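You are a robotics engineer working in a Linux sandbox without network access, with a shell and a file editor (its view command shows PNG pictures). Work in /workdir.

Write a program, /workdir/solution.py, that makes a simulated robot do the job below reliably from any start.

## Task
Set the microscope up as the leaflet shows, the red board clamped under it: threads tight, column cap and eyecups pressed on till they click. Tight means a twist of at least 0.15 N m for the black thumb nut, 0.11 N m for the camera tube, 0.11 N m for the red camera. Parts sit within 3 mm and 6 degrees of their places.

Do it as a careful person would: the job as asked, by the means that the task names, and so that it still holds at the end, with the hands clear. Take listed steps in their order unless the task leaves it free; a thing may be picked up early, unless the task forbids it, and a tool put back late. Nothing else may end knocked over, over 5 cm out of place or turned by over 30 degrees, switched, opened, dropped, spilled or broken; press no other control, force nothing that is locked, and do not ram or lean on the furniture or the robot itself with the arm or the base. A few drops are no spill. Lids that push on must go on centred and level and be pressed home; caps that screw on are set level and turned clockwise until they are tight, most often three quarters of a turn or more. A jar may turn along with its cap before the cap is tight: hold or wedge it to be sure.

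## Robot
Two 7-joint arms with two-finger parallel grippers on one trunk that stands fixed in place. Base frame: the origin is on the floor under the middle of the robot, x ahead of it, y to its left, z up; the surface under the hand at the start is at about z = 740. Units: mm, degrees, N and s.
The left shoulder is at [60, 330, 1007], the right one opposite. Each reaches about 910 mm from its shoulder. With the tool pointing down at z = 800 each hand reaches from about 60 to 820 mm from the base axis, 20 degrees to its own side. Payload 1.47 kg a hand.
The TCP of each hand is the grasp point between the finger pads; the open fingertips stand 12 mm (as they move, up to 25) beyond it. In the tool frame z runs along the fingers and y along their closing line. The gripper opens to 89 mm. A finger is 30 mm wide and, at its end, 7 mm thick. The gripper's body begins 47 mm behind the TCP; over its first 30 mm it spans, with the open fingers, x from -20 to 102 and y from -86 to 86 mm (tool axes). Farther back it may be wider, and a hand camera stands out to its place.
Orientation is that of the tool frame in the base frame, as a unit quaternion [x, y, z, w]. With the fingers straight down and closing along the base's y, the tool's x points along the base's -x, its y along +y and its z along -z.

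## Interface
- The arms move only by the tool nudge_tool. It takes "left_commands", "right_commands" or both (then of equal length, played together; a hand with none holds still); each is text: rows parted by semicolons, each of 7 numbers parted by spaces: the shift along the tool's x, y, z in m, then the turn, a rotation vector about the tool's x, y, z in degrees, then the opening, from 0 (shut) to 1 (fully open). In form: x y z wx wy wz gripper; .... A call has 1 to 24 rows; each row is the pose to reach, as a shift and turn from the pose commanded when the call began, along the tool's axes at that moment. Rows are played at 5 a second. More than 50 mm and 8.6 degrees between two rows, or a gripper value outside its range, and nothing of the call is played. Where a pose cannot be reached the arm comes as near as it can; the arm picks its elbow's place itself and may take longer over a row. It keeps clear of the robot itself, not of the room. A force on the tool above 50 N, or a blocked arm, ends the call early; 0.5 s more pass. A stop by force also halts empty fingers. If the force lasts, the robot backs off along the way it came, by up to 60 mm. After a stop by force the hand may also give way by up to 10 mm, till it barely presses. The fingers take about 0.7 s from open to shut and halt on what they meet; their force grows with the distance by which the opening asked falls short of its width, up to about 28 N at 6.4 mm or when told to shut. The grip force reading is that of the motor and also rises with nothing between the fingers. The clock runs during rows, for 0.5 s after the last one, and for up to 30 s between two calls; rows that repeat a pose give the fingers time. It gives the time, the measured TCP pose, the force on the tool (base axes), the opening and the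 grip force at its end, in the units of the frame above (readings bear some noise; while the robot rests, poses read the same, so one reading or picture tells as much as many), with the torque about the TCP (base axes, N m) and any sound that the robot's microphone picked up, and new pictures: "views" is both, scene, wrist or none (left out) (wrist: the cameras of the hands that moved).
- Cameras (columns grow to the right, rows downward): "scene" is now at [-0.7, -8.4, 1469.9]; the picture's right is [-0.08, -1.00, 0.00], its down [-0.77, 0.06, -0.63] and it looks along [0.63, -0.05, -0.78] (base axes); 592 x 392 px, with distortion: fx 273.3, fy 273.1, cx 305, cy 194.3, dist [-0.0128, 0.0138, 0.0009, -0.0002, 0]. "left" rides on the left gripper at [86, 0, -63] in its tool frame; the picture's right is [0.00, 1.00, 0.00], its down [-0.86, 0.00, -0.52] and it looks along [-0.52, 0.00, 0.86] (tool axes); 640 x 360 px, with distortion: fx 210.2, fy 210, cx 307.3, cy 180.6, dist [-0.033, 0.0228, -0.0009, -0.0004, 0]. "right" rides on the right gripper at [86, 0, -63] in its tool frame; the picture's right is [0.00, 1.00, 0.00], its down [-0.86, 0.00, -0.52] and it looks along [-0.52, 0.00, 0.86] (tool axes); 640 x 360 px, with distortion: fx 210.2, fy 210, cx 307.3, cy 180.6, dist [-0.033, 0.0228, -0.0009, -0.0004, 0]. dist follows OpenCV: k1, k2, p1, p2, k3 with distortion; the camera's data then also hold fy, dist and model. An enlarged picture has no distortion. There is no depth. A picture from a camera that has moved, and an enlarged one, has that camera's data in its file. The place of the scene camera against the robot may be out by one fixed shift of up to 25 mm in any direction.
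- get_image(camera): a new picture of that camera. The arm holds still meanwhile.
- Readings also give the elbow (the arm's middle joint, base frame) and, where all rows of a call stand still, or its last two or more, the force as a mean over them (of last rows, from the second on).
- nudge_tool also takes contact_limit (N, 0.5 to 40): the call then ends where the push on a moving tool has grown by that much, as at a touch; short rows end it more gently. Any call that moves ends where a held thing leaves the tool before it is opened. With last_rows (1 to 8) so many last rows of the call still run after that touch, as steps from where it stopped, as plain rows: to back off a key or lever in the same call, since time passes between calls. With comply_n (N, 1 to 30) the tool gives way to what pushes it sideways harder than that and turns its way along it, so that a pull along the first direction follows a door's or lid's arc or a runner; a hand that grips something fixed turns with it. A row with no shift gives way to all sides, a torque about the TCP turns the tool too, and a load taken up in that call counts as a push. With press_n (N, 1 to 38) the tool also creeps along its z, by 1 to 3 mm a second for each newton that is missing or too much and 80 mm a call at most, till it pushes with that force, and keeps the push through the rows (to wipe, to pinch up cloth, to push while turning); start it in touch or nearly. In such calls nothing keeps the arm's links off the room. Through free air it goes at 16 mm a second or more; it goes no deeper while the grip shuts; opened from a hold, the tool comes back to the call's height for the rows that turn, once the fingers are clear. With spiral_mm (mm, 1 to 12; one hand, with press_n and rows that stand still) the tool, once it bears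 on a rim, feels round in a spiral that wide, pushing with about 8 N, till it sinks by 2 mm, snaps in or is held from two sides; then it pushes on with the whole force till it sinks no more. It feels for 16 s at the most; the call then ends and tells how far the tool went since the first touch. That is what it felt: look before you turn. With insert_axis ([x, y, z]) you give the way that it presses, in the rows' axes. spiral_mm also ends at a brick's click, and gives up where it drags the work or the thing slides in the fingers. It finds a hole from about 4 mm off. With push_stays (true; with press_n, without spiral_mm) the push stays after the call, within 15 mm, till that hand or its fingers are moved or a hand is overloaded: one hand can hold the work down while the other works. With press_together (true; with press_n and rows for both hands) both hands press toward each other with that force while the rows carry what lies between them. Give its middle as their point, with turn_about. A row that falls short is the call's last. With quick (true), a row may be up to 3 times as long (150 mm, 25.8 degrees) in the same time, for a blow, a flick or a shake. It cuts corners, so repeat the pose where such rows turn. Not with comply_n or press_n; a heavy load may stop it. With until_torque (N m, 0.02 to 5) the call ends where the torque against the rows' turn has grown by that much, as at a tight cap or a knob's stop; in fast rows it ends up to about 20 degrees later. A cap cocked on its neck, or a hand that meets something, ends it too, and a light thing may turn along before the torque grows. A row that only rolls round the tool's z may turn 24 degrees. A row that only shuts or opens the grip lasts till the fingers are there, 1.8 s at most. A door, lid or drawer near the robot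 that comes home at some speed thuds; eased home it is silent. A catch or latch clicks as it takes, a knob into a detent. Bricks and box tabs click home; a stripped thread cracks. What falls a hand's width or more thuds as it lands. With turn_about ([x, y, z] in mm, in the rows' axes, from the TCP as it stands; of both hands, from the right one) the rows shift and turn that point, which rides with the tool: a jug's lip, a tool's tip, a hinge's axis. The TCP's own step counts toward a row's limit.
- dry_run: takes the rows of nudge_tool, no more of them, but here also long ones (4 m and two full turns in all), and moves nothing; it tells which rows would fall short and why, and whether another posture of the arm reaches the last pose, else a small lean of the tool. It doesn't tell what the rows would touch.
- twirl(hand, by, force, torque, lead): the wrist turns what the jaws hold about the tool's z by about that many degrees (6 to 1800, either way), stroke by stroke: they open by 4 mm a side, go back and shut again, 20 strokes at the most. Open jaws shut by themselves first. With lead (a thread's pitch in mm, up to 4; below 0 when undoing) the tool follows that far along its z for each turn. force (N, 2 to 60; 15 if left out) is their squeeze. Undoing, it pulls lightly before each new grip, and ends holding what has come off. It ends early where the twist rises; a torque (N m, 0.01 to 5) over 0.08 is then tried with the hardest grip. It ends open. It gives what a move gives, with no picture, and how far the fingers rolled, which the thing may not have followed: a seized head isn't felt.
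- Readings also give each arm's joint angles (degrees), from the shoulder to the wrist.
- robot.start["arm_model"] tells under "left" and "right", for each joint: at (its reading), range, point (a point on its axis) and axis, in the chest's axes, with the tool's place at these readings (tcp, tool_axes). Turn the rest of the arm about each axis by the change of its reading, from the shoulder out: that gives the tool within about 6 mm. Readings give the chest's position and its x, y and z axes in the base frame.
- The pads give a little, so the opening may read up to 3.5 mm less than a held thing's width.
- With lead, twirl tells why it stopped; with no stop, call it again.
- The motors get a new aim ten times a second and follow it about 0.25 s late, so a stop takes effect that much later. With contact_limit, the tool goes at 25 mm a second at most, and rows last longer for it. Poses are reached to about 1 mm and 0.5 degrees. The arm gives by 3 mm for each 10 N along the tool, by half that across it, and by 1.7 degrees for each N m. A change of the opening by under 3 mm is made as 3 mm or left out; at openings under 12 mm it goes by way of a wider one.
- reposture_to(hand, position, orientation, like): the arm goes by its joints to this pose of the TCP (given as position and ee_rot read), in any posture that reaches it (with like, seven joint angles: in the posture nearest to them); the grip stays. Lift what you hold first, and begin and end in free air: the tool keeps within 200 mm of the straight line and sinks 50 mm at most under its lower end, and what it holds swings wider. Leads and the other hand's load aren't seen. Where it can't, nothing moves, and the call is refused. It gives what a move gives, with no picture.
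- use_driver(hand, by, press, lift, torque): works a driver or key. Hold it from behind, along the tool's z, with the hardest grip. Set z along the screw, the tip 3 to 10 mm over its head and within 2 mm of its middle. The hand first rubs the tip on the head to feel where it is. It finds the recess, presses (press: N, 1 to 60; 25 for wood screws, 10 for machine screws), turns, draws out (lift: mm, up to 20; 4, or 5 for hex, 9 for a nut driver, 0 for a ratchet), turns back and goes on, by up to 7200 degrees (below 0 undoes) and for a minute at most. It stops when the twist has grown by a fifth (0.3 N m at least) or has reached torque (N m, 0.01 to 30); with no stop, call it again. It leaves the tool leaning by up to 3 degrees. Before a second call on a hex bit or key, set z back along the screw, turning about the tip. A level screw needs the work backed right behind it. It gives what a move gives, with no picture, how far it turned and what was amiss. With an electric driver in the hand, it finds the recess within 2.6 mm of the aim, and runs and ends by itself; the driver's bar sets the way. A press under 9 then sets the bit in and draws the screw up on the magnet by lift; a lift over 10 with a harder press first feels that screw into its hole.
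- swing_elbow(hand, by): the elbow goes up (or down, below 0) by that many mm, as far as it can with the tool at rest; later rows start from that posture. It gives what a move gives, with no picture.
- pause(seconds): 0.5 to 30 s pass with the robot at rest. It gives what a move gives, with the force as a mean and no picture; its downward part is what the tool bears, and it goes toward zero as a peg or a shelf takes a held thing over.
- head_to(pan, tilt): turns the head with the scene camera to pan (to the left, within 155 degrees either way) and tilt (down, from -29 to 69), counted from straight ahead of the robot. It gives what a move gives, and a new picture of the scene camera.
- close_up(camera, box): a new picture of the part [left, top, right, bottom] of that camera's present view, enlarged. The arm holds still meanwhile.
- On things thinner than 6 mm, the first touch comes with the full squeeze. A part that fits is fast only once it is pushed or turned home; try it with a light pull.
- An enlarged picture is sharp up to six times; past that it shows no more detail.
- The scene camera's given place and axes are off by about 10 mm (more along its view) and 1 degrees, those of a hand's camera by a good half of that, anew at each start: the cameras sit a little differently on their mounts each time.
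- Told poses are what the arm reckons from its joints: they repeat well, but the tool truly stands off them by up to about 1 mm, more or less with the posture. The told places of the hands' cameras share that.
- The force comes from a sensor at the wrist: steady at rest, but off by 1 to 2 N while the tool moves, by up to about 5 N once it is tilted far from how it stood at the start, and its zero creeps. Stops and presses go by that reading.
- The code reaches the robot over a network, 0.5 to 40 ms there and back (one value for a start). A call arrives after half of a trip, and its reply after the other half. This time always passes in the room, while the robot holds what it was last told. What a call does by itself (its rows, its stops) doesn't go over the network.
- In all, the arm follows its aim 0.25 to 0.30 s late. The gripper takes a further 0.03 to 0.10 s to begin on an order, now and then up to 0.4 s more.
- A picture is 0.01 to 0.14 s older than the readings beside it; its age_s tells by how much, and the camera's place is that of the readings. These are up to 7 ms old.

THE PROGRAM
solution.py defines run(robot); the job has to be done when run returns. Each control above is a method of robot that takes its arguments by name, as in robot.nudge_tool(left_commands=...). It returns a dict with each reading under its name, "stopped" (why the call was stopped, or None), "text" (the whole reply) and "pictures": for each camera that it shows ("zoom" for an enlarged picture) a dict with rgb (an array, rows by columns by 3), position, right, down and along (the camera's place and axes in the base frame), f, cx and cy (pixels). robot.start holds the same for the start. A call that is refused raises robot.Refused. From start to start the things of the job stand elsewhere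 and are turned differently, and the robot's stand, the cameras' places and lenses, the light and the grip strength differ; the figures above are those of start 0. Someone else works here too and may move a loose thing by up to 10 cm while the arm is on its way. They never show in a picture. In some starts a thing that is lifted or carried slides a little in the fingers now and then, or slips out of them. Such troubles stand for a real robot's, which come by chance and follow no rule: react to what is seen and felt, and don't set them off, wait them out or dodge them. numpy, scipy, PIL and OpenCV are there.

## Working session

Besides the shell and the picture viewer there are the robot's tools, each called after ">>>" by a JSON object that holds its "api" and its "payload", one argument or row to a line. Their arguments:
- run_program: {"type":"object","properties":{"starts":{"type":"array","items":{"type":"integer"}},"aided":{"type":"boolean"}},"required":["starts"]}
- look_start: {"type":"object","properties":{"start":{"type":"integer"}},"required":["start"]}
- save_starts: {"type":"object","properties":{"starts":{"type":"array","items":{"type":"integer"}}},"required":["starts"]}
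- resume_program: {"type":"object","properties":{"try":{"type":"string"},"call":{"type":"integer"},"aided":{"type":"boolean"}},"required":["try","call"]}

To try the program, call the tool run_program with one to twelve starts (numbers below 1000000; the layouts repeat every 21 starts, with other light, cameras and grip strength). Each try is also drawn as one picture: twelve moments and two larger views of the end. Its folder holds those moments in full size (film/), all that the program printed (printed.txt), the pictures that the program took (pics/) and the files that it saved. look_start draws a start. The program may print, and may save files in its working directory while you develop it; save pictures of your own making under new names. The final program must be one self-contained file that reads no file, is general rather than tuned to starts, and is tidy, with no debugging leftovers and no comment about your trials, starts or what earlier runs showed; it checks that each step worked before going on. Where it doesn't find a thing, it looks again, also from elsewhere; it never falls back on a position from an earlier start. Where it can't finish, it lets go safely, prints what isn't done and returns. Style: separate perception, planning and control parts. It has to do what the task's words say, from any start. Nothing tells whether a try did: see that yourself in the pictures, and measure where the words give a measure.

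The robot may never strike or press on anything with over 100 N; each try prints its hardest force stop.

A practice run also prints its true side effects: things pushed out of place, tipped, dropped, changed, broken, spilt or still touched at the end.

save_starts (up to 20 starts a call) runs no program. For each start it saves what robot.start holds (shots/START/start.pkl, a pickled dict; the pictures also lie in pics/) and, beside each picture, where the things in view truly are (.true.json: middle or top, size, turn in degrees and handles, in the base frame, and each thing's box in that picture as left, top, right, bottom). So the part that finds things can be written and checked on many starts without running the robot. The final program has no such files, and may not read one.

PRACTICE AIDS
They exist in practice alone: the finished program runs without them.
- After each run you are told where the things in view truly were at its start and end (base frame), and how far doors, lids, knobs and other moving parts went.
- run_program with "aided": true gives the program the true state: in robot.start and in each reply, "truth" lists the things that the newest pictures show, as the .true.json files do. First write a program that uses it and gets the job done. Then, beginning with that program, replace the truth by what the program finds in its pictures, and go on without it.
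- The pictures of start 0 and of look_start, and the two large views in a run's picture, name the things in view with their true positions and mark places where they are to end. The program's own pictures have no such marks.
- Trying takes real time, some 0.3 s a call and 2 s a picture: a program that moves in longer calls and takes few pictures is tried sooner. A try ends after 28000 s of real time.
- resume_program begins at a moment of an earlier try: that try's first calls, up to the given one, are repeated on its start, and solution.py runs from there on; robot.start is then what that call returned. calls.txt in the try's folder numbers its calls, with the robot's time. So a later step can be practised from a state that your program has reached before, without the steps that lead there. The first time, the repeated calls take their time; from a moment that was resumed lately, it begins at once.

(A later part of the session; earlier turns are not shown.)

>>> {"api": "run_program", "payload": {
  "starts": [0,1,3,6,7,9,10,11,12,14],
  "aided": true
}}

```text
start 0: the program ran to its end; ended at 1493 s after 705 calls; force stops 0; side effects: ms arm on the floor; ms head on the floor; ms lamp1 was dropped, not set down; ms arm was dropped, not set down; ms head was dropped, not set down; picture: runs/025_start0/film.png
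truly, at the start (base frame, mm): blue board holder middle [656.0, -306.0, 757.0], turned -91.0 degrees; red logic board middle [552.0, -295.0, 755.0], turned -90.0 degrees; toe clamp middle [552.0, -375.0, 757.0], turned -90.0 degrees; toe clamp middle [552.0, -442.0, 757.0], turned -90.0 degrees; height sleeve middle [465.0, 262.0, 795.0], turned 3.0 degrees; focus arm middle [771.0, 369.0, 774.0], turned 81.0 degrees; zoom body middle [820.0, 143.0, 794.0], turned -128.0 degrees; binocular head middle [458.0, 147.0, 785.0], turned 8.0 degrees; eyepiece middle [463.0, 372.0, 764.0], turned 115.0 degrees; eyepiece middle [453.0, -24.0, 764.0], turned 3.0 degrees; spot lamp middle [700.0, -414.0, 787.0], turned -12.0 degrees; spot lamp middle [781.0, -247.0, 787.0], turned -15.0 degrees; black thumb nut middle [814.0, -65.0, 746.0], turned -76.0 degrees; black thumb nut middle [498.0, -590.0, 746.0], turned 148.0 degrees; column cap middle [426.0, -233.0, 748.0], turned -29.0 degrees; rubber eyecup middle [578.0, -616.0, 747.0], turned 32.0 degrees
truly, at the end (base frame, mm): blue board holder middle [658.0, -307.0, 757.0], turned -92.0 degrees; red logic board middle [465.0, 49.0, 742.0], turned 150.0 degrees; toe clamp middle [552.0, -375.0, 757.0], turned -90.0 degrees; toe clamp middle [552.0, -442.0, 757.0], turned -90.0 degrees; height sleeve middle [465.0, 262.0, 795.0], turned 3.0 degrees; focus arm middle [653.0, 600.0, 47.0], turned -114.0 degrees; zoom body middle [820.0, 143.0, 794.0], turned -128.0 degrees; binocular head middle [204.0, 1931.0, 44.0], turned -105.0 degrees; eyepiece middle [463.0, 372.0, 764.0], turned 115.0 degrees; eyepiece middle [453.0, -24.0, 764.0], turned 3.0 degrees; spot lamp middle [638.0, -419.0, 753.0], turned -69.0 degrees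; spot lamp middle [635.0, -423.0, 762.0], turned 97.0 degrees; black thumb nut middle [622.0, -253.0, 746.0], turned 158.0 degrees; black thumb nut middle [498.0, -590.0, 746.0], turned 148.0 degrees; column cap middle [733.0, -315.0, 748.0], turned 72.0 degrees; rubber eyecup middle [578.0, -616.0, 747.0], turned 32.0 degrees
61 tube: it slipped out of the fingers
163 left lamp: dropped on purpose
206 left lamp: lost
245 left lamp: it is not found, or no hand can take it
276 left lamp: it is not found, or no hand can take it
290 left nut: dropped on purpose
340 left nut: the fingers did not get hold of it
384 left nut: the fingers did not get hold of it
430 left nut: the fingers did not get hold of it
446 head: dropped on purpose
485 head: lost
514 head: lost
545 head: lost
557 cap: dropped on purpose
606 arm: dropped on purpose
639 arm: lost
670 arm: lost
705 arm: lost
705 calls 705 placed 0 real 1781s

start 1: the program ran to its end; ended at 1103 s after 518 calls; force stops 0; side effects: ms head on the floor; picture: runs/025_start1/film.png
truly, at the start (base frame, mm): blue board holder middle [643.0, -396.0, 757.0], turned 98.0 degrees; red logic board middle [542.0, -252.0, 755.0], turned -91.0 degrees; toe clamp middle [541.0, -332.0, 757.0], turned -91.0 degrees; toe clamp middle [540.0, -399.0, 757.0], turned -91.0 degrees; height sleeve middle [895.0, 180.0, 795.0], turned 159.0 degrees; focus arm middle [706.0, 392.0, 777.0], turned 71.0 degrees; zoom body middle [694.0, 234.0, 794.0], turned 2.0 degrees; binocular head middle [472.0, 65.0, 785.0], turned 0.0 degrees; eyepiece middle [479.0, 453.0, 764.0], turned 7.0 degrees; eyepiece middle [649.0, 147.0, 764.0], turned -34.0 degrees; spot lamp middle [683.0, -535.0, 787.0], turned 14.0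 degrees; spot lamp middle [725.0, -294.0, 787.0], turned -32.0 degrees; black thumb nut middle [453.0, -28.0, 746.0], turned -55.0 degrees; black thumb nut middle [631.0, -208.0, 746.0], turned 43.0 degrees; column cap middle [501.0, -113.0, 748.0], turned -153.0 degrees; rubber eyecup middle [467.0, -255.0, 753.0], turned 91.0 degrees
truly, at the end (base frame, mm): 
64 left nut: dropped on purpose
103 left nut: lost
132 left nut: lost
165 left nut: it is not found, or no hand can take it
169 left eyepiece: it is not where it was
224 left eyecup: dropped on purpose
279 cap: dropped on purpose
328 head: dropped on purpose
363 head: lost
392 head: lost
421 head: lost
433 tube: dropped on purpose
518 calls 518 placed 0 real 2020s

start 3: the program ran to its end; ended at 1702 s after 826 calls; force stops 0; side effects: ms nut1 on the floor; ms head on the floor; ms eyepiece0 on the floor; picture: runs/025_start3/film.png
truly, at the start (base frame, mm): blue board holder middle [664.0, -289.0, 757.0], turned 93.0 degrees; red logic board middle [543.0, -279.0, 755.0], turned -91.0 degrees; toe clamp middle [542.0, -359.0, 757.0], turned -91.0 degrees; toe clamp middle [541.0, -426.0, 757.0], turned -91.0 degrees; height sleeve middle [829.0, -50.0, 795.0], turned -96.0 degrees; focus arm middle [767.0, 360.0, 776.0], turned -154.0 degrees; zoom body middle [807.0, 111.0, 794.0], turned -121.0 degrees; binocular head middle [582.0, 142.0, 791.0], turned -90.0 degrees; eyepiece middle [527.0, 351.0, 764.0], turned 125.0 degrees; eyepiece middle [466.0, 31.0, 764.0], turned 20.0 degrees; spot lamp middle [625.0, -517.0, 787.0], turned 112.0 degrees; spot lamp middle [689.0, -449.0, 787.0], turned 176.0 degrees; black thumb nut middle [748.0, -421.0, 746.0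], turned -15.0 degrees; black thumb nut middle [776.0, -151.0, 746.0], turned 100.0 degrees; column cap middle [489.0, -458.0, 754.0], turned -56.0 degrees; rubber eyecup middle [767.0, -275.0, 747.0], turned 138.0 degrees
truly, at the end (base frame, mm): 
48 left nut: dropped on purpose
150 cap: dropped on purpose
201 left eyecup: dropped on purpose
300 left lamp: dropped on purpose
404 cap: dropped on purpose
453 head: dropped on purpose
486 head: lost
517 head: lost
546 head: lost
558 left eyecup: dropped on purpose
607 left eyepiece: dropped on purpose
647 left eyepiece: lost
676 left eyepiece: lost
705 left eyepiece: lost
718 left nut: dropped on purpose
768 left nut: it is not found, or no hand can take it
797 left nut: it is not found, or no hand can take it
826 left nut: it is not found, or no hand can take it
826 calls 826 placed 0 real 2074s

start 6: the program ran to its end; ended at 1989 s after 1003 calls; force stops 0; side effects: none; picture: runs/025_start6/film.png
truly, at the start (base frame, mm): blue board holder middle [645.0, -261.0, 757.0], turned -92.0 degrees; red logic board middle [526.0, -242.0, 755.0], turned -87.0 degrees; toe clamp middle [531.0, -321.0, 757.0], turned -87.0 degrees; toe clamp middle [534.0, -388.0, 757.0], turned -87.0 degrees; height sleeve middle [705.0, 124.0, 795.0], turned -29.0 degrees; focus arm middle [733.0, 351.0, 776.0], turned -152.0 degrees; zoom body middle [460.0, 64.0, 794.0], turned -73.0 degrees; binocular head middle [553.0, 186.0, 791.0], turned -92.0 degrees; eyepiece middle [490.0, 324.0, 764.0], turned -8.0 degrees; eyepiece middle [438.0, 312.0, 764.0], turned 139.0 degrees; spot lamp middle [778.0, -176.0, 787.0], turned 89.0 degrees; spot lamp middle [810.0, -8.0, 787.0], turned 74.0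 degrees; black thumb nut middle [467.0, -148.0, 746.0], turned -95.0 degrees; black thumb nut middle [525.0, -468.0, 752.0], turned -103.0 degrees; column cap middle [673.0, -373.0, 748.0], turned 82.0 degrees; rubber eyecup middle [491.0, -71.0, 747.0], turned -46.0 degrees
truly, at the end (base frame, mm): blue board holder middle [645.0, -260.0, 757.0], turned -91.0 degrees; red logic board middle [526.0, -242.0, 755.0], turned -87.0 degrees; toe clamp middle [645.0, -435.0, 744.0], turned -171.0 degrees; toe clamp middle [534.0, -388.0, 757.0], turned -87.0 degrees; height sleeve middle [703.0, 111.0, 795.0], turned -31.0 degrees; focus arm middle [735.0, 353.0, 774.0], turned -147.0 degrees; zoom body middle [460.0, 64.0, 794.0], turned -73.0 degrees; binocular head middle [490.0, 403.0, 791.0], turned 0.0 degrees; eyepiece middle [490.0, 324.0, 764.0], turned -8.0 degrees; eyepiece middle [438.0, 312.0, 764.0], turned 139.0 degrees; spot lamp middle [778.0, -176.0, 787.0], turned 89.0 degrees; spot lamp middle [446.0, -22.0, 787.0], turned 30.0 degrees; black thumb nut middle [732.0, -352.0, 746.0], turned 101.0 degrees; black thumb nut middle [525.0, -468.0, 752.0], turned -103.0 degrees; column cap middle [720.0, -688.0, 748.0], turned -116.0 degrees; rubber eyecup middle [463.0, -124.0, 747.0], turned 45.0 degrees
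50 left lamp: dropped on purpose
97 left lamp: it is not where it was
170 left nut: dropped on purpose
220 left nut: the fingers did not get hold of it
266 left nut: the fingers did not get hold of it
311 left nut: the fingers did not get hold of it
328 left eyecup: dropped on purpose
450 left nut: dropped on purpose
498 arm: it slipped out of the fingers
547 cap: dropped on purpose
596 left clamp: dropped on purpose
653 head: dropped on purpose
702 cap: dropped on purpose
735 cap: the arm did not get there
778 cap: it is not where it was
829 head: dropped on purpose
862 head: lost
897 head: lost
1003 calls 1003 placed 0 real 2244s

start 7: the program ran to its end; ended at 1572 s after 802 calls; force stops 0; side effects: ms head on the floor; picture: runs/025_start7/film.png
truly, at the start (base frame, mm): blue board holder middle [838.0, 36.0, 757.0], turned -46.0 degrees; red logic board middle [545.0, -255.0, 755.0], turned -90.0 degrees; toe clamp middle [545.0, -335.0, 757.0], turned -90.0 degrees; toe clamp middle [544.0, -402.0, 757.0], turned -90.0 degrees; height sleeve middle [707.0, 126.0, 795.0], turned 168.0 degrees; focus arm middle [742.0, 398.0, 774.0], turned -65.0 degrees; zoom body middle [658.0, 237.0, 794.0], turned 44.0 degrees; binocular head middle [474.0, 301.0, 776.0], turned 169.0 degrees; eyepiece middle [558.0, 266.0, 764.0], turned -91.0 degrees; eyepiece middle [462.0, -56.0, 764.0], turned 123.0 degrees; spot lamp middle [798.0, -69.0, 787.0], turned -20.0 degrees; spot lamp middle [709.0, -422.0, 787.0], turned 22.0 degrees; black thumb nut middle [649.0, -402.0, 746.0], turned -46.0 degrees; black thumb nut middle [521.0, -582.0, 746.0], turned 150.0 degrees; column cap middle [631.0, -560.0, 748.0], turned -164.0 degrees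; rubber eyecup middle [646.0, -250.0, 747.0], turned -105.0 degrees
truly, at the end (base frame, mm): blue board holder middle [838.0, 36.0, 757.0], turned -46.0 degrees; red logic board middle [545.0, -255.0, 755.0], turned -90.0 degrees; toe clamp middle [716.0, -267.0, 744.0], turned 35.0 degrees; toe clamp middle [544.0, -402.0, 757.0], turned -90.0 degrees; height sleeve middle [707.0, 126.0, 795.0], turned 168.0 degrees; focus arm middle [543.0, 451.0, 770.0], turned 119.0 degrees; zoom body middle [658.0, 237.0, 794.0], turned 44.0 degrees; binocular head middle [-81.0, 846.0, 36.0], turned 88.0 degrees; eyepiece middle [558.0, 266.0, 764.0], turned -91.0 degrees; eyepiece middle [462.0, -56.0, 764.0], turned 123.0 degrees; spot lamp middle [798.0, -69.0, 787.0], turned -20.0 degrees; spot lamp middle [710.0, -423.0, 787.0], turned 23.0 degrees; black thumb nut middle [796.0, -272.0, 746.0], turned -17.0 degrees; black thumb nut middle [521.0, -582.0, 746.0], turned 150.0 degrees; column cap middle [677.0, -400.0, 748.0], turned 124.0 degrees; rubber eyecup middle [643.0, -320.0, 747.0], turned -8.0 degrees
48 cap: dropped on purpose
99 tube: dropped on purpose
146 tube: it is not found, or no hand can take it
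175 tube: it is not found, or no hand can take it
206 tube: it is not found, or no hand can take it
212 left lamp: the fingers met something
261 arm: dropped on purpose
302 cap: it is not found, or no hand can take it
339 cap: it is not found, or no hand can take it
374 cap: it is not found, or no hand can take it
419 left eyecup: dropped on purpose
516 left nut: dropped on purpose
549 left nut: the arm did not get there
604 left clamp: dropped on purpose
660 head: dropped on purpose
693 head: lost
722 head: lost
753 head: lost
765 left eyecup: dropped on purpose
802 calls 802 placed 0 real 1854s

start 9: the program ran to its end; ended at 1349 s after 631 calls; force stops 0; side effects: ms head rest was pushed out of place; picture: runs/025_start9/film.png
truly, at the start (base frame, mm): blue board holder middle [674.0, -164.0, 757.0], turned -96.0 degrees; red logic board middle [568.0, -135.0, 755.0], turned -93.0 degrees; toe clamp middle [564.0, -215.0, 757.0], turned -93.0 degrees; toe clamp middle [560.0, -282.0, 757.0], turned -93.0 degrees; height sleeve middle [482.0, 142.0, 795.0], turned 39.0 degrees; focus arm middle [750.0, 493.0, 777.0], turned -74.0 degrees; zoom body middle [873.0, 117.0, 794.0], turned -62.0 degrees; binocular head middle [766.0, 269.0, 785.0], turned 145.0 degrees; eyepiece middle [638.0, 314.0, 764.0], turned -17.0 degrees; eyepiece middle [505.0, 428.0, 764.0], turned -155.0 degrees; spot lamp middle [825.0, -56.0, 787.0], turned -114.0 degrees; spot lamp middle [759.0, -120.0, 787.0], turned -138.0 degrees; black thumb nut middle [669.0, -316.0, 746.0], turned 92.0 degrees; black thumb nut middle [714.0, -281.0, 746.0], turned -86.0 degrees; column cap middle [449.0, -109.0, 752.0], turned 143.0 degrees; rubber eyecup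 middle [513.0, -440.0, 747.0], turned -84.0 degrees
truly, at the end (base frame, mm): blue board holder middle [674.0, -164.0, 757.0], turned -96.0 degrees; red logic board middle [567.0, -135.0, 755.0], turned -93.0 degrees; toe clamp middle [560.0, -212.0, 757.0], turned -107.0 degrees; toe clamp middle [560.0, -282.0, 757.0], turned -93.0 degrees; height sleeve middle [482.0, 142.0, 795.0], turned 39.0 degrees; focus arm middle [456.0, 40.0, 770.0], turned -150.0 degrees; zoom body middle [873.0, 117.0, 794.0], turned -62.0 degrees; binocular head middle [710.0, 332.0, 791.0], turned 13.0 degrees; eyepiece middle [600.0, 365.0, 755.0], turned 48.0 degrees; eyepiece middle [505.0, 428.0, 764.0], turned -155.0 degrees; spot lamp middle [595.0, -268.0, 759.0], turned 178.0 degrees; spot lamp middle [759.0, -120.0, 787.0], turned -138.0 degrees; black thumb nut middle [623.0, -351.0, 746.0], turned 93.0 degrees; black thumb nut middle [636.0, -444.0, 746.0], turned 112.0 degrees; column cap middle [852.0, -432.0, 748.0], turned 90.0 degrees; rubber eyecup middle [513.0, -440.0, 747.0], turned -84.0 degrees
78 cap: dropped on purpose
127 arm: dropped on purpose
203 cap: dropped on purpose
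256 left nut: dropped on purpose
306 left nut: the fingers did not get hold of it
356 head: dropped on purpose
395 head: lost
479 head: lost
526 left lamp: dropped on purpose
569 left lamp: lost
602 left lamp: lost
631 left lamp: lost
631 calls 631 placed 0 real 1822s

start 10: the program ran to its end; ended at 1641 s after 781 calls; force stops 0; side effects: ms arm on the floor; ms head on the floor; ms lamp1 was dropped, not set down; ms arm was dropped, not set down; ms head was dropped, not set down; picture: runs/025_start10/film.png
truly, at the start (base frame, mm): blue board holder middle [655.0, -285.0, 757.0], turned -86.0 degrees; red logic board middle [570.0, -239.0, 755.0], turned -96.0 degrees; toe clamp middle [563.0, -319.0, 757.0], turned -96.0 degrees; toe clamp middle [556.0, -386.0, 757.0], turned -96.0 degrees; height sleeve middle [762.0, 152.0, 795.0], turned 176.0 degrees; focus arm middle [747.0, 349.0, 777.0], turned -102.0 degrees; zoom body middle [699.0, 232.0, 794.0], turned -5.0 degrees; binocular head middle [451.0, 44.0, 785.0], turned -91.0 degrees; eyepiece middle [702.0, 445.0, 764.0], turned 175.0 degrees; spot lamp middle [731.0, -211.0, 787.0], turned 59.0 degrees; spot lamp middle [817.0, -143.0, 787.0], turned 122.0 degrees; black thumb nut middle [504.0, -540.0, 746.0], turned 101.0 degrees; black thumb nut middle [657.0, -451.0, 746.0], turned -7.0 degrees; column cap middle [472.0, -188.0, 752.0], turned -147.0 degrees; rubber eyecup middle [687.0, -534.0, 747.0], turned -16.0 degrees; rubber eyecup middle [447.0, -451.0, 753.0], turned 173.0 degrees
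truly, at the end (base frame, mm): 
74 tube: it slipped out of the fingers
170 cap: dropped on purpose
221 head: dropped on purpose
273 left eyecup: dropped on purpose
335 left clamp: the arm did not get there
391 left nut: dropped on purpose
451 arm: dropped on purpose
490 arm: lost
519 arm: lost
550 arm: lost
564 left lamp: dropped on purpose
606 left lamp: it is not found, or no hand can take it
641 left lamp: it is not found, or no hand can take it
676 left lamp: it is not found, or no hand can take it
688 head: dropped on purpose
721 head: lost
750 head: lost
781 head: lost
781 calls 781 placed 0 real 2007s

start 11: the program ran to its end; ended at 1483 s after 780 calls; force stops 0; side effects: none; picture: runs/025_start11/film.png
truly, at the start (base frame, mm): blue board holder middle [763.0, -206.0, 757.0], turned -103.0 degrees; red logic board middle [552.0, -145.0, 755.0], turned -90.0 degrees; toe clamp middle [552.0, -225.0, 757.0], turned -90.0 degrees; toe clamp middle [552.0, -292.0, 757.0], turned -90.0 degrees; height sleeve middle [890.0, 215.0, 795.0], turned 94.0 degrees; focus arm middle [782.0, 400.0, 775.0], turned -135.0 degrees; zoom body middle [496.0, 443.0, 794.0], turned 165.0 degrees; binocular head middle [524.0, 320.0, 791.0], turned 171.0 degrees; eyepiece middle [503.0, 181.0, 764.0], turned -21.0 degrees; eyepiece middle [461.0, 102.0, 764.0], turned -6.0 degrees; spot lamp middle [603.0, -433.0, 787.0], turned 157.0 degrees; spot lamp middle [838.0, 34.0, 787.0], turned -178.0 degrees; black thumb nut middle [433.0, -237.0, 746.0], turned -130.0 degrees; black thumb nut middle [437.0, -21.0, 746.0], turned -96.0 degrees; column cap middle [482.0, -167.0, 754.0], turned -2.0 degrees; rubber eyecup middle [645.0,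 -256.0, 747.0], turned 18.0 degrees
truly, at the end (base frame, mm): blue board holder middle [763.0, -206.0, 757.0], turned -103.0 degrees; red logic board middle [552.0, -145.0, 755.0], turned -90.0 degrees; toe clamp middle [579.0, -415.0, 744.0], turned -86.0 degrees; toe clamp middle [552.0, -292.0, 757.0], turned -90.0 degrees; height sleeve middle [890.0, 215.0, 795.0], turned 94.0 degrees; focus arm middle [646.0, 405.0, 770.0], turned -153.0 degrees; zoom body middle [496.0, 443.0, 794.0], turned 165.0 degrees; binocular head middle [726.0, 287.0, 776.0], turned -157.0 degrees; eyepiece middle [465.0, 175.0, 764.0], turned 15.0 degrees; eyepiece middle [461.0, 102.0, 764.0], turned -6.0 degrees; spot lamp middle [603.0, -433.0, 787.0], turned 157.0 degrees; spot lamp middle [838.0, 34.0, 787.0], turned -178.0 degrees; black thumb nut middle [433.0, -237.0, 746.0], turned -130.0 degrees; black thumb nut middle [437.0, -20.0, 746.0], turned -96.0 degrees; column cap middle [597.0, -359.0, 752.0], turned -83.0 degrees; rubber eyecup middle [645.0, -256.0, 747.0], turned 18.0 degrees
48 cap: dropped on purpose
99 left nut: the arm did not get there
152 arm: dropped on purpose
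201 left eyepiece: dropped on purpose
308 head: dropped on purpose
357 tube: dropped on purpose
455 left clamp: dropped on purpose
490 left clamp: the arm did not get there
533 cap: the arm did not get there
571 left eyecup: the arm did not get there
605 left eyecup: the arm did not get there
638 left eyecup: the arm did not get there
671 left eyecup: the arm did not get there
676 left eyecup: the arm did not get there
710 left eyecup: the arm did not get there
743 left eyecup: the arm did not get there
776 left eyecup: the arm did not get there
780 calls 780 placed 0 real 1763s

start 12: the program ran to its end; ended at 1484 s after 732 calls; force stops 0; side effects: ms arm on the floor; picture: runs/025_start12/film.png
truly, at the start (base frame, mm): blue board holder middle [662.0, -189.0, 757.0], turned -76.0 degrees; red logic board middle [555.0, -181.0, 755.0], turned -87.0 degrees; toe clamp middle [559.0, -261.0, 757.0], turned -87.0 degrees; toe clamp middle [562.0, -328.0, 757.0], turned -87.0 degrees; height sleeve middle [846.0, 168.0, 795.0], turned -171.0 degrees; focus arm middle [713.0, 530.0, 779.0], turned -152.0 degrees; zoom body middle [829.0, 62.0, 794.0], turned 169.0 degrees; binocular head middle [685.0, 306.0, 785.0], turned -19.0 degrees; eyepiece middle [513.0, 427.0, 764.0], turned 126.0 degrees; eyepiece middle [486.0, 73.0, 764.0], turned -67.0 degrees; spot lamp middle [795.0, -173.0, 787.0], turned 119.0 degrees; spot lamp middle [662.0, -468.0, 787.0], turned -159.0 degrees; black thumb nut middle [744.0, -217.0, 746.0], turned -90.0 degrees; black thumb nut middle [456.0, 137.0, 746.0], turned -18.0 degrees; column cap middle [489.0, -428.0, 753.0], turned -66.0 degrees; rubber eyecup middle [450.0, -43.0, 747.0], turned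 91.0 degrees
truly, at the end (base frame, mm): blue board holder middle [662.0, -189.0, 757.0], turned -76.0 degrees; red logic board middle [555.0, -181.0, 755.0], turned -87.0 degrees; toe clamp middle [631.0, -327.0, 744.0], turned 35.0 degrees; toe clamp middle [562.0, -328.0, 757.0], turned -87.0 degrees; height sleeve middle [846.0, 168.0, 795.0], turned -171.0 degrees; focus arm middle [523.0, 77.0, 22.0], turned -43.0 degrees; zoom body middle [829.0, 62.0, 794.0], turned 169.0 degrees; binocular head middle [759.0, 241.0, 776.0], turned -3.0 degrees; eyepiece middle [513.0, 427.0, 764.0], turned 126.0 degrees; eyepiece middle [486.0, 73.0, 764.0], turned -67.0 degrees; spot lamp middle [795.0, -173.0, 787.0], turned 119.0 degrees; spot lamp middle [662.0, -468.0, 787.0], turned -159.0 degrees; black thumb nut middle [744.0, -217.0, 746.0], turned -90.0 degrees; black thumb nut middle [456.0, 147.0, 746.0], turned -140.0 degrees; column cap middle [677.0, -331.0, 748.0], turned 104.0 degrees; rubber eyecup middle [671.0, 402.0, 747.0], turned 1.0 degrees
78 left eyecup: dropped on purpose
131 cap: dropped on purpose
182 arm: dropped on purpose
234 arm: it slipped out of the fingers
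273 arm: lost
302 arm: lost
314 left nut: dropped on purpose
395 left clamp: dropped on purpose
450 head: the fingers did not get hold of it
495 left nut: dropped on purpose
562 left nut: the fingers did not get hold of it
627 left nut: the fingers did not get hold of it
673 left nut: the fingers did not get hold of it
689 left eyecup: dropped on purpose
732 calls 732 placed 0 real 1790s

start 14: the program ran to its end; ended at 1439 s after 711 calls; force stops 0; side effects: ms head rest was pushed out of place; picture: runs/025_start14/film.png
truly, at the start (base frame, mm): blue board holder middle [652.0, -165.0, 757.0], turned -90.0 degrees; red logic board middle [568.0, -163.0, 755.0], turned -94.0 degrees; toe clamp middle [563.0, -243.0, 757.0], turned -94.0 degrees; toe clamp middle [558.0, -310.0, 757.0], turned -94.0 degrees; height sleeve middle [836.0, 111.0, 795.0], turned -14.0 degrees; focus arm middle [710.0, 370.0, 770.0], turned 129.0 degrees; zoom body middle [857.0, 256.0, 794.0], turned 126.0 degrees; binocular head middle [446.0, 109.0, 785.0], turned -9.0 degrees; eyepiece middle [469.0, 454.0, 764.0], turned 46.0 degrees; eyepiece middle [641.0, 253.0, 764.0], turned -152.0 degrees; spot lamp middle [806.0, -91.0, 787.0], turned -124.0 degrees; spot lamp middle [734.0, -229.0, 787.0], turned 94.0 degrees; black thumb nut middle [492.0, -28.0, 746.0], turned -95.0 degrees; black thumb nut middle [784.0, -278.0, 746.0], turned 13.0 degrees; column cap middle [745.0, -131.0, 748.0], turned -27.0 degrees; rubber eyecup middle [461.0, -278.0, 753.0], turned 52.0 degrees
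truly, at the end (base frame, mm): blue board holder middle [652.0, -165.0, 757.0], turned -90.0 degrees; red logic board middle [492.0, -499.0, 742.0], turned -29.0 degrees; toe clamp middle [535.0, -414.0, 744.0], turned 173.0 degrees; toe clamp middle [558.0, -310.0, 757.0], turned -94.0 degrees; height sleeve middle [836.0, 111.0, 795.0], turned -14.0 degrees; focus arm middle [710.0, 370.0, 770.0], turned 129.0 degrees; zoom body middle [857.0, 256.0, 794.0], turned 126.0 degrees; binocular head middle [508.0, 487.0, 785.0], turned 84.0 degrees; eyepiece middle [468.0, 449.0, 764.0], turned 52.0 degrees; eyepiece middle [641.0, 253.0, 764.0], turned -152.0 degrees; spot lamp middle [806.0, -91.0, 787.0], turned -124.0 degrees; spot lamp middle [734.0, -229.0, 787.0], turned 94.0 degrees; black thumb nut middle [492.0, -28.0, 746.0], turned -95.0 degrees; black thumb nut middle [784.0, -278.0, 746.0], turned 13.0 degrees; column cap middle [465.0, 69.0, 748.0], turned 0.0 degrees; rubber eyecup middle [463.0, 115.0, 747.0], turned -78.0 degrees
156 head: dropped on purpose
207 cap: dropped on purpose
281 left eyecup: dropped on purpose
343 left eyecup: lost
390 head: dropped on purpose
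459 left eyecup: the fingers met something
508 left clamp: dropped on purpose
546 left clamp: lost
575 left clamp: lost
624 tube: dropped on purpose
711 calls 711 placed 0 real 1757s
```

```bash
cd /workdir; cat dev/lg.sh; for s in 0 1 3 6 7 9 10 11 12 14; do echo "#### $s"; grep -E "== |TRUE|SEEN|RECOVERED|FAILED" runs/025_start$s/printed.txt | cut -c1-150 | awk '{printf "%s | ", $0} /RECOVERED|FAILED/{print ""}' | sed 's/np.float64//g; s/  */ /g' | cut -c1-700; echo; done
```

```text
#!/bin/bash
# lg.sh RUN [from-pattern] [to-pattern]
f=$( (ls -d /workdir/runs/$1 2>/dev/null || ls -d /workdir/runs/$1*) | head -1)/log.txt
sed -n "/${2:-== }/,/${3:-ZZZZ}/p" $f | grep -v '^ *File\|^    \|^Traceback' | cut -c1-${W:-300}
#### 0

#### 1

#### 3

#### 6

#### 7

#### 9

#### 10

#### 11

#### 12

#### 14
```

```bash
cd /workdir; for s in 0 1 3 6 7 9 10 11 12 14; do echo "#### $s"; grep -E "== |TRUE|SEEN|RECOVERED|FAILED" runs/025_start$s/log.txt | cut -c1-150 | sed 's/ call [0-9]* real [0-9]*s*//; s/^[0-9]* *//; s/== drop/\n/' | tr '\n' '~' | sed 's/~~/\n/g; s/~/|/g; s/  */ /g' | cut -c1-600; echo; done
```

```text
#### 0
== board pinch 1.5|== board pinch 4|== board pinch 8|== board pinch 2.5
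 tube|TRUE tube |SEEN [('(777 -403 754)', 90)]|TRUE tube |SEEN [('(488 -175 754)', 90)]|TRUE tube |SEEN [('(666 -496 761)', 0)]|RECOVERED tube
 lamp|TRUE lamp 638,-419,753 t88; 635,-423,762 t103|TRUE lamp 638,-419,753 t88; 635,-423,762 t103|SEEN [('(637 -419 752)', 90), ('(635 -422 763)', 103)]|TRUE lamp 638,-419,753 t88; 635,-423,762 t103|SEEN [('(637 -419 752)', 90), ('(635 -422 763)', 103)]|FAILED lamp
 nut|TRUE nut |SEEN [('(602 -256 746)', 180), ('(499 -590 747)', 0)]|TRUE nut |SEEN [('(609 -258 746)', 180), ('(499 -590 747)', 0)]|TRUE nut 619,-249,746 t180; 498,-590,746 t0|SEEN [('(620 -249 747)', 180), ('(499 -590 747)', 0)]|FAILED nut
 head|TRUE head 204,1931,44 t90|TRUE head 204,1931,44 t90|TRUE head 204,1931,44 t90|FAILED head
 cap|TRUE cap 733,-315,748 t0|SEEN [('(733 -315 748)', 0)]|RECOVERED cap
 arm|TRUE arm 653,600,47 t90|TRUE arm 653,600,47 t90|TRUE arm 653,600,47 t90|FAILED arm|

#### 1
== board pinch 1.5|== board pinch 4|== board pinch 8|== board pinch 2.5
 nut|TRUE nut 177,113,52 t0; 631,-208,746 t0|TRUE nut 177,113,52 t0; 631,-208,746 t0|TRUE nut 177,113,52 t0; 631,-208,746 t0|SEEN [('(560 346 752)', 78), ('(633 -209 747)', 0)]|FAILED nut
 eyepiece|TRUE eyepiece 429,434,764 t0; 649,147,764 t0|SEEN [('(429 434 764)', 0), ('(649 146 764)', 0)]|RECOVERED eyepiece
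 eyecup|TRUE eyecup 653,-334,759 t30|SEEN [('(655 -334 760)', 29), ('(819 -484 747)', 0)]|RECOVERED eyecup
 cap|TRUE cap |SEEN [('(547 -182 748)', 0)]|RECOVERED cap
 head|TRUE head |TRUE head |TRUE head |FAILED head
 tube|TRUE tube |SEEN [('(602 -285 754)', 90)]|TRUE tube |SEEN [('(466 -125 754)', 90)]|TRUE tube |SEEN [('(462 1 761)', 0)]|RECOVERED tube|

#### 3
| nut|TRUE nut 748,-421,746 t0; 791,-438,752 t90|SEEN [('(747 -421 746)', 0), ('(790 -438 753)', 103)]|TRUE nut 748,-421,746 t0; 461,-85,752 t90|SEEN [('(461 -85 752)', 90), ('(747 -421 746)', 0)]|TRUE nut 748,-421,746 t0; 486,275,746 t0|SEEN [('(487 274 747)', 0), ('(747 -421 746)', 0)]|RECOVERED nut
 cap|TRUE cap 811,-536,748 t180|SEEN [('(811 -535 748)', 0)]|RECOVERED cap
 eyecup|TRUE eyecup 767,-275,747 t0|SEEN [('(767 -275 747)', 0), ('(804 -500 757)', 73)]|TRUE eyecup 767,-275,747 t0|SEEN [('(467 -176 756)', 80), ('(767 -275 747)', 0)]|TRUE eyecup 767,-275,747 t0|SEEN [('(464 -78 747)', 0), ('(767 -275 747)', 0)]|RECOVERED eyecup
 lamp|TRUE lamp 625,-517,787 t0; 781,-445,753 t73|SEEN [('(781 -445 753)', 72), ('(625 -515 786)', 0)]|TRUE lamp 625,-517,787 t0; 440,158,753 t73|SEEN [('(440 159 753)', 72), ('(625 -515 786)', 0)]|TRUE lamp 625,-517,787 t0; 722,180,787 t0|SEEN [('(723 180 786)', 0), ('(625 -515 786)', 0)]|RECOVERED lamp
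 cap|TRUE cap |SEEN [('(669 -523 748)', 0)]|RECOVERED cap
 head|TRUE head |TRUE head |TRUE head |FAILED head
 eyecup|TRUE eyecup |SEEN [('(464 -77 747)', 0), ('(767 -275 747)', 0)]|RECOVERED eyecup
 eyepiece|TRUE eyepiece |TRUE eyepiece |TRUE eyepiece |FAILED eyepiece
 nut|TRUE nut |SEEN [('(753 310 752)', 77), ('(816 -402 751)', 48)]|TRUE nut |SEEN [('(753 310 752)', 77), ('(816 -402 751)', 48)]|TRUE nut |SEEN [('(753 310 752)', 77), ('(816 -402 751)', 48)]|FAILED nut|

#### 6
| lamp|TRUE lamp 778,-176,787 t0; 635,-339,752 t90|SEEN [('(777 -175 786)', 0), ('(665 -733 779)', 72)]|TRUE lamp 778,-176,787 t0; 635,-339,752 t90|SEEN [('(777 -175 786)', 0), ('(633 -337 752)', 90)]|TRUE lamp 778,-176,787 t0; 446,-22,787 t0|SEEN [('(447 -22 786)', 0), ('(777 -175 786)', 0)]|RECOVERED lamp
 nut|TRUE nut 680,-345,746 t180; 525,-468,752 t0|SEEN [('(680 -344 747)', 180), ('(524 -467 752)', 0)]|TRUE nut |SEEN [('(682 -333 746)', 180), ('(524 -467 752)', 0)]|TRUE nut 692,-339,746 t180; 525,-468,752 t0|SEEN [('(691 -338 747)', 180), ('(524 -467 752)', 0)]|FAILED nut
 eyecup|TRUE eyecup |SEEN [('(743 -388 747)', 0), ('(677 -616 756)', 80)]|TRUE eyecup |SEEN [('(465 -99 756)', 80), ('(743 -388 747)', 0)]|TRUE eyecup |SEEN [('(464 400 756)', 80), ('(743 -388 747)', 0)]|TRUE eyecup |SEEN [('(464 -124 747)', 0), ('(743 -388 747)', 0)]|RECOVERED eyecup
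 nut|TRUE nut 732,-352,746 t0; 525,-468,752 t0|SEEN [('(732 -352 746)', 0), ('(524 -467 752)', 0)]|RECOVERED nut
 arm|TRUE arm 735,352,776 t9|SEEN [('(734 352 777)', 9)]|RECOVERED arm
 cap|TRUE cap 732,-275,748 t180|SEEN [('(731 -274 748)', 0)]|RECOVERED cap
 clamp|TRUE clamp 645,-435,744 t0; 534,-388,757 t0|SEEN [('(534 -387 757)', 0), ('(644 -434 744)', 0)]|RECOVERED clamp
 head|TRUE head 628,315,785 t35|SEEN [('(628 315 786)', 35)]|RECOVERED head
 cap|TRUE cap 720,-688,748 t180|SEEN [('(665 -737 761)', 86)]|TRUE cap 720,-688,748 t180|SEEN [('(721 -689 748)', 0)]|RECOVERED cap
 head|TRUE head 899,131,776 t162|TRUE head 899,131,776 t162|TRUE head 899,131,776 t162|SEEN [('(898 132 775)', 162)]|TRUE head 461,406,776 t162|SEEN [('(461 407 775)', 162)]|TRUE head 689,222,789 t90|SEEN [('(689 223 789)', 90)]|TRUE head 490,403,791 t43|SEEN [('(490 403 792)', 44)]|RECOVERED head|

#### 7
| cap|TRUE cap 678,-398,748 t180|SEEN [('(678 -398 749)', 3)]|RECOVERED cap
 tube|TRUE tube |SEEN [('(710 -382 754)', 90)]|TRUE tube |SEEN [('(707 -381 754)', 90)]|TRUE tube |SEEN [('(707 -381 754)', 90)]|FAILED tube
 lamp|TRUE lamp 798,-69,787 t0; 710,-423,787 t0|SEEN [('(798 -71 786)', 0), ('(709 -424 786)', 0)]|RECOVERED lamp
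 arm|TRUE arm 550,449,770 t0|SEEN [('(551 448 770)', 0)]|RECOVERED arm
 cap|TRUE cap 677,-400,748 t180|SEEN [('(676 -400 748)', 180), ('(644 -732 757)', 94)]|TRUE cap 677,-400,748 t180|SEEN [('(676 -400 748)', 180), ('(375 -538 768)', 18)]|TRUE cap 677,-400,748 t180|SEEN [('(677 -400 748)', 0), ('(375 -538 768)', 18)]|RECOVERED cap
 eyecup|TRUE eyecup 692,-199,757 t80|SEEN [('(692 -199 756)', 80), ('(464 -269 753)', 0)]|TRUE eyecup 465,51,757 t80|SEEN [('(465 50 756)', 80), ('(464 -269 753)', 0)]|TRUE eyecup 441,-127,747 t0|SEEN [('(441 -127 747)', 0), ('(464 -269 753)', 0)]|RECOVERED eyecup
 nut|TRUE nut 796,-272,746 t0; 521,-582,746 t0|SEEN [('(794 -272 746)', 0), ('(520 -582 746)', 0)]|RECOVERED nut
 clamp|TRUE clamp 715,-268,744 t0; 544,-402,757 t0|SEEN [('(715 -268 744)', 0), ('(544 -403 757)', 0)]|RECOVERED clamp
 head|TRUE head -81,846,36 t162|TRUE head -81,846,36 t162|TRUE head -81,846,36 t162|FAILED head
 eyecup|TRUE eyecup 643,-320,747 t0|SEEN [('(464 -269 753)', 0), ('(643 -321 747)', 0)]|RECOVERED eyecup|

#### 9
| cap|TRUE cap 753,-596,748 t0|SEEN [('(753 -596 748)', 0)]|RECOVERED cap
 arm|TRUE arm 425,262,787 t90|SEEN [('(425 261 787)', 90)]|TRUE arm 456,40,770 t0|SEEN [('(456 41 770)', 0)]|RECOVERED arm
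 cap|TRUE cap 852,-432,748 t0|SEEN [('(851 -431 748)', 0)]|RECOVERED cap
 nut|TRUE nut 669,-316,746 t0; 636,-444,746 t0|SEEN [('(669 -316 747)', 0), ('(636 -444 747)', 0)]|RECOVERED nut
 nut|TRUE nut 623,-351,746 t0; 636,-444,746 t0|SEEN [('(622 -351 747)', 0), ('(636 -444 747)', 0)]|RECOVERED nut
 head|TRUE head 839,432,779 t167|TRUE head 839,432,779 t167|SEEN [('(838 429 779)', 168)]|TRUE head 590,493,776 t162|SEEN [('(589 492 775)', 162)]|TRUE head 710,332,791 t43|TRUE head 710,332,791 t43|SEEN [('(709 332 792)', 44)]|RECOVERED head
 lamp|TRUE lamp 595,-268,759 t90; 759,-120,787 t0|TRUE lamp 595,-268,759 t90; 759,-120,787 t0|TRUE lamp 595,-268,759 t90; 759,-120,787 t0|FAILED lamp|

#### 10
| tube|TRUE tube |SEEN [('(796 -254 754)', 90)]|TRUE tube |SEEN [('(493 327 754)', 90)]|TRUE tube |SEEN [('(463 -76 761)', 0)]|RECOVERED tube
 cap|TRUE cap |SEEN [('(635 -476 748)', 0)]|RECOVERED cap
 head|TRUE head |SEEN [('(517 360 786)', 35)]|RECOVERED head
 eyecup|TRUE eyecup |SEEN [('(665 -418 747)', 0), ('(687 -534 747)', 0)]|RECOVERED eyecup
 clamp|TRUE clamp |SEEN [('(563 -319 757)', 0), ('(556 -386 757)', 0)]|RECOVERED clamp
 nut|TRUE nut |SEEN [('(680 -481 747)', 0), ('(504 -540 747)', 0)]|RECOVERED nut
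 arm|TRUE arm |TRUE arm |TRUE arm |FAILED arm
 lamp|TRUE lamp |SEEN [('(731 -211 786)', 0), ('(689 -369 752)', 90)]|TRUE lamp |SEEN [('(731 -211 786)', 0), ('(689 -369 752)', 90)]|TRUE lamp |SEEN [('(731 -211 786)', 0), ('(689 -369 752)', 90)]|FAILED lamp
 head|TRUE head |TRUE head |TRUE head |FAILED head|

#### 11
| cap|TRUE cap 597,-359,752 t166|SEEN [('(598 -360 756)', 8)]|RECOVERED cap
 nut|TRUE nut 433,-237,746 t0; 437,-20,746 t0|SEEN [('(437 -21 746)', 0), ('(434 -237 747)', 0)]|RECOVERED nut
 arm|TRUE arm 642,390,770 t0|SEEN [('(641 389 770)', 0)]|RECOVERED arm
 eyepiece|TRUE eyepiece 557,248,770 t180; 461,102,764 t0|SEEN [('(556 247 770)', 180), ('(461 102 764)', 0)]|TRUE eyepiece 493,-498,755 t90; 461,102,764 t0|SEEN [('(461 102 764)', 0), ('(493 -498 755)', 90)]|TRUE eyepiece 465,175,764 t0; 461,102,764 t0|SEEN [('(464 175 764)', 0), ('(461 102 764)', 0)]|RECOVERED eyepiece
 head|TRUE head 726,287,776 t38|SEEN [('(726 285 778)', 38)]|RECOVERED head
 tube|TRUE tube |SEEN [('(592 365 757)', 100)]|TRUE tube |SEEN [('(487 23 754)', 90)]|TRUE tube |SEEN [('(486 -49 761)', 0)]|RECOVERED tube
 clamp|TRUE clamp 579,-415,744 t0; 552,-292,757 t0|SEEN [('(552 -292 757)', 0), ('(579 -415 744)', 0)]|RECOVERED clamp
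 cap|TRUE cap 597,-359,752 t166|SEEN [('(598 -359 753)', 12)]|RECOVERED cap
 eyecup|FAILED eyecup
 eyecup|FAILED eyecup|

#### 12
| eyecup|TRUE eyecup 664,389,747 t0|SEEN [('(664 390 747)', 0), ('(446 -331 750)', 14)]|RECOVERED eyecup
 cap|TRUE cap 676,-331,748 t0|SEEN [('(676 -331 748)', 0)]|RECOVERED cap
 arm|TRUE arm 587,453,762 t165|SEEN [('(587 453 762)', 165)]|TRUE arm 523,77,22 t165|TRUE arm 523,77,22 t165|FAILED arm
 nut|TRUE nut |SEEN [('(696 204 747)', 180), ('(744 -217 746)', 0)]|TRUE nut 744,-217,746 t0; 443,-23,746 t0|SEEN [('(440 -23 753)', 6), ('(744 -217 746)', 0)]|RECOVERED nut
 clamp|TRUE clamp 631,-327,744 t0; 562,-328,757 t0|SEEN [('(630 -327 744)', 0), ('(561 -328 757)', 0)]|RECOVERED clamp
 head|TRUE head 759,241,776 t38|SEEN [('(759 241 778)', 38)]|RECOVERED head
 nut|TRUE nut 744,-217,746 t0; 717,266,746 t180|SEEN [('(716 266 747)', 176), ('(744 -217 746)', 0)]|TRUE nut |SEEN [('(465 -25 746)', 180), ('(744 -217 746)', 0)]|TRUE nut |SEEN [('(477 -24 746)', 180), ('(744 -217 746)', 0)]|TRUE nut 744,-217,746 t0; 465,149,746 t180|SEEN [('(465 149 746)', 180), ('(744 -217 746)', 0)]|TRUE nut |SEEN [('(461 154 746)', 180), ('(744 -217 746)', 0)]|FAILED nut
 eyecup|TRUE eyecup 671,402,747 t0|SEEN [('(671 403 747)', 0), ('(448 -333 747)', 0)]|RECOVERED eyecup|

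#### 14
== board pinch 1.5|== board pinch 4|== board pinch 8|== board pinch 2.5
 head|TRUE head 566,408,776 t38|SEEN [('(566 407 778)', 38)]|RECOVERED head
 cap|TRUE cap 464,-474,759 t86|SEEN [('(464 -474 759)', 86)]|TRUE cap 465,69,748 t0|SEEN [('(465 69 748)', 0)]|RECOVERED cap
 eyecup|TRUE eyecup 541,-279,763 t80|SEEN [('(541 -279 762)', 80), ('(748 -378 747)', 0)]|TRUE eyecup 450,143,750 t11|TRUE eyecup 450,143,750 t11|SEEN [('(453 142 747)', 0), ('(748 -378 747)', 0)]|RECOVERED eyecup
 head|TRUE head 546,305,784 t90|SEEN [('(547 305 783)', 90)]|TRUE head 508,487,785 t0|SEEN [('(508 487 784)', 0)]|RECOVERED head
 eyecup|TRUE eyecup 463,115,747 t0|SEEN [('(464 115 747)', 0), ('(748 -378 747)', 0)]|RECOVERED eyecup
 clamp|TRUE clamp 535,-414,744 t0; 558,-310,757 t0|TRUE clamp 535,-414,744 t0; 558,-310,757 t0|TRUE clamp 535,-414,744 t0; 558,-310,757 t0|SEEN [('(480 156 744)', 0), ('(558 -310 757)', 0)]|RECOVERED clamp
 tube|TRUE tube |SEEN [('(746 -419 754)', 90)]|TRUE tube |SEEN [('(610 -497 754)', 90)]|TRUE tube |SEEN [('(438 1 761)', 0)]|RECOVERED tube|
```

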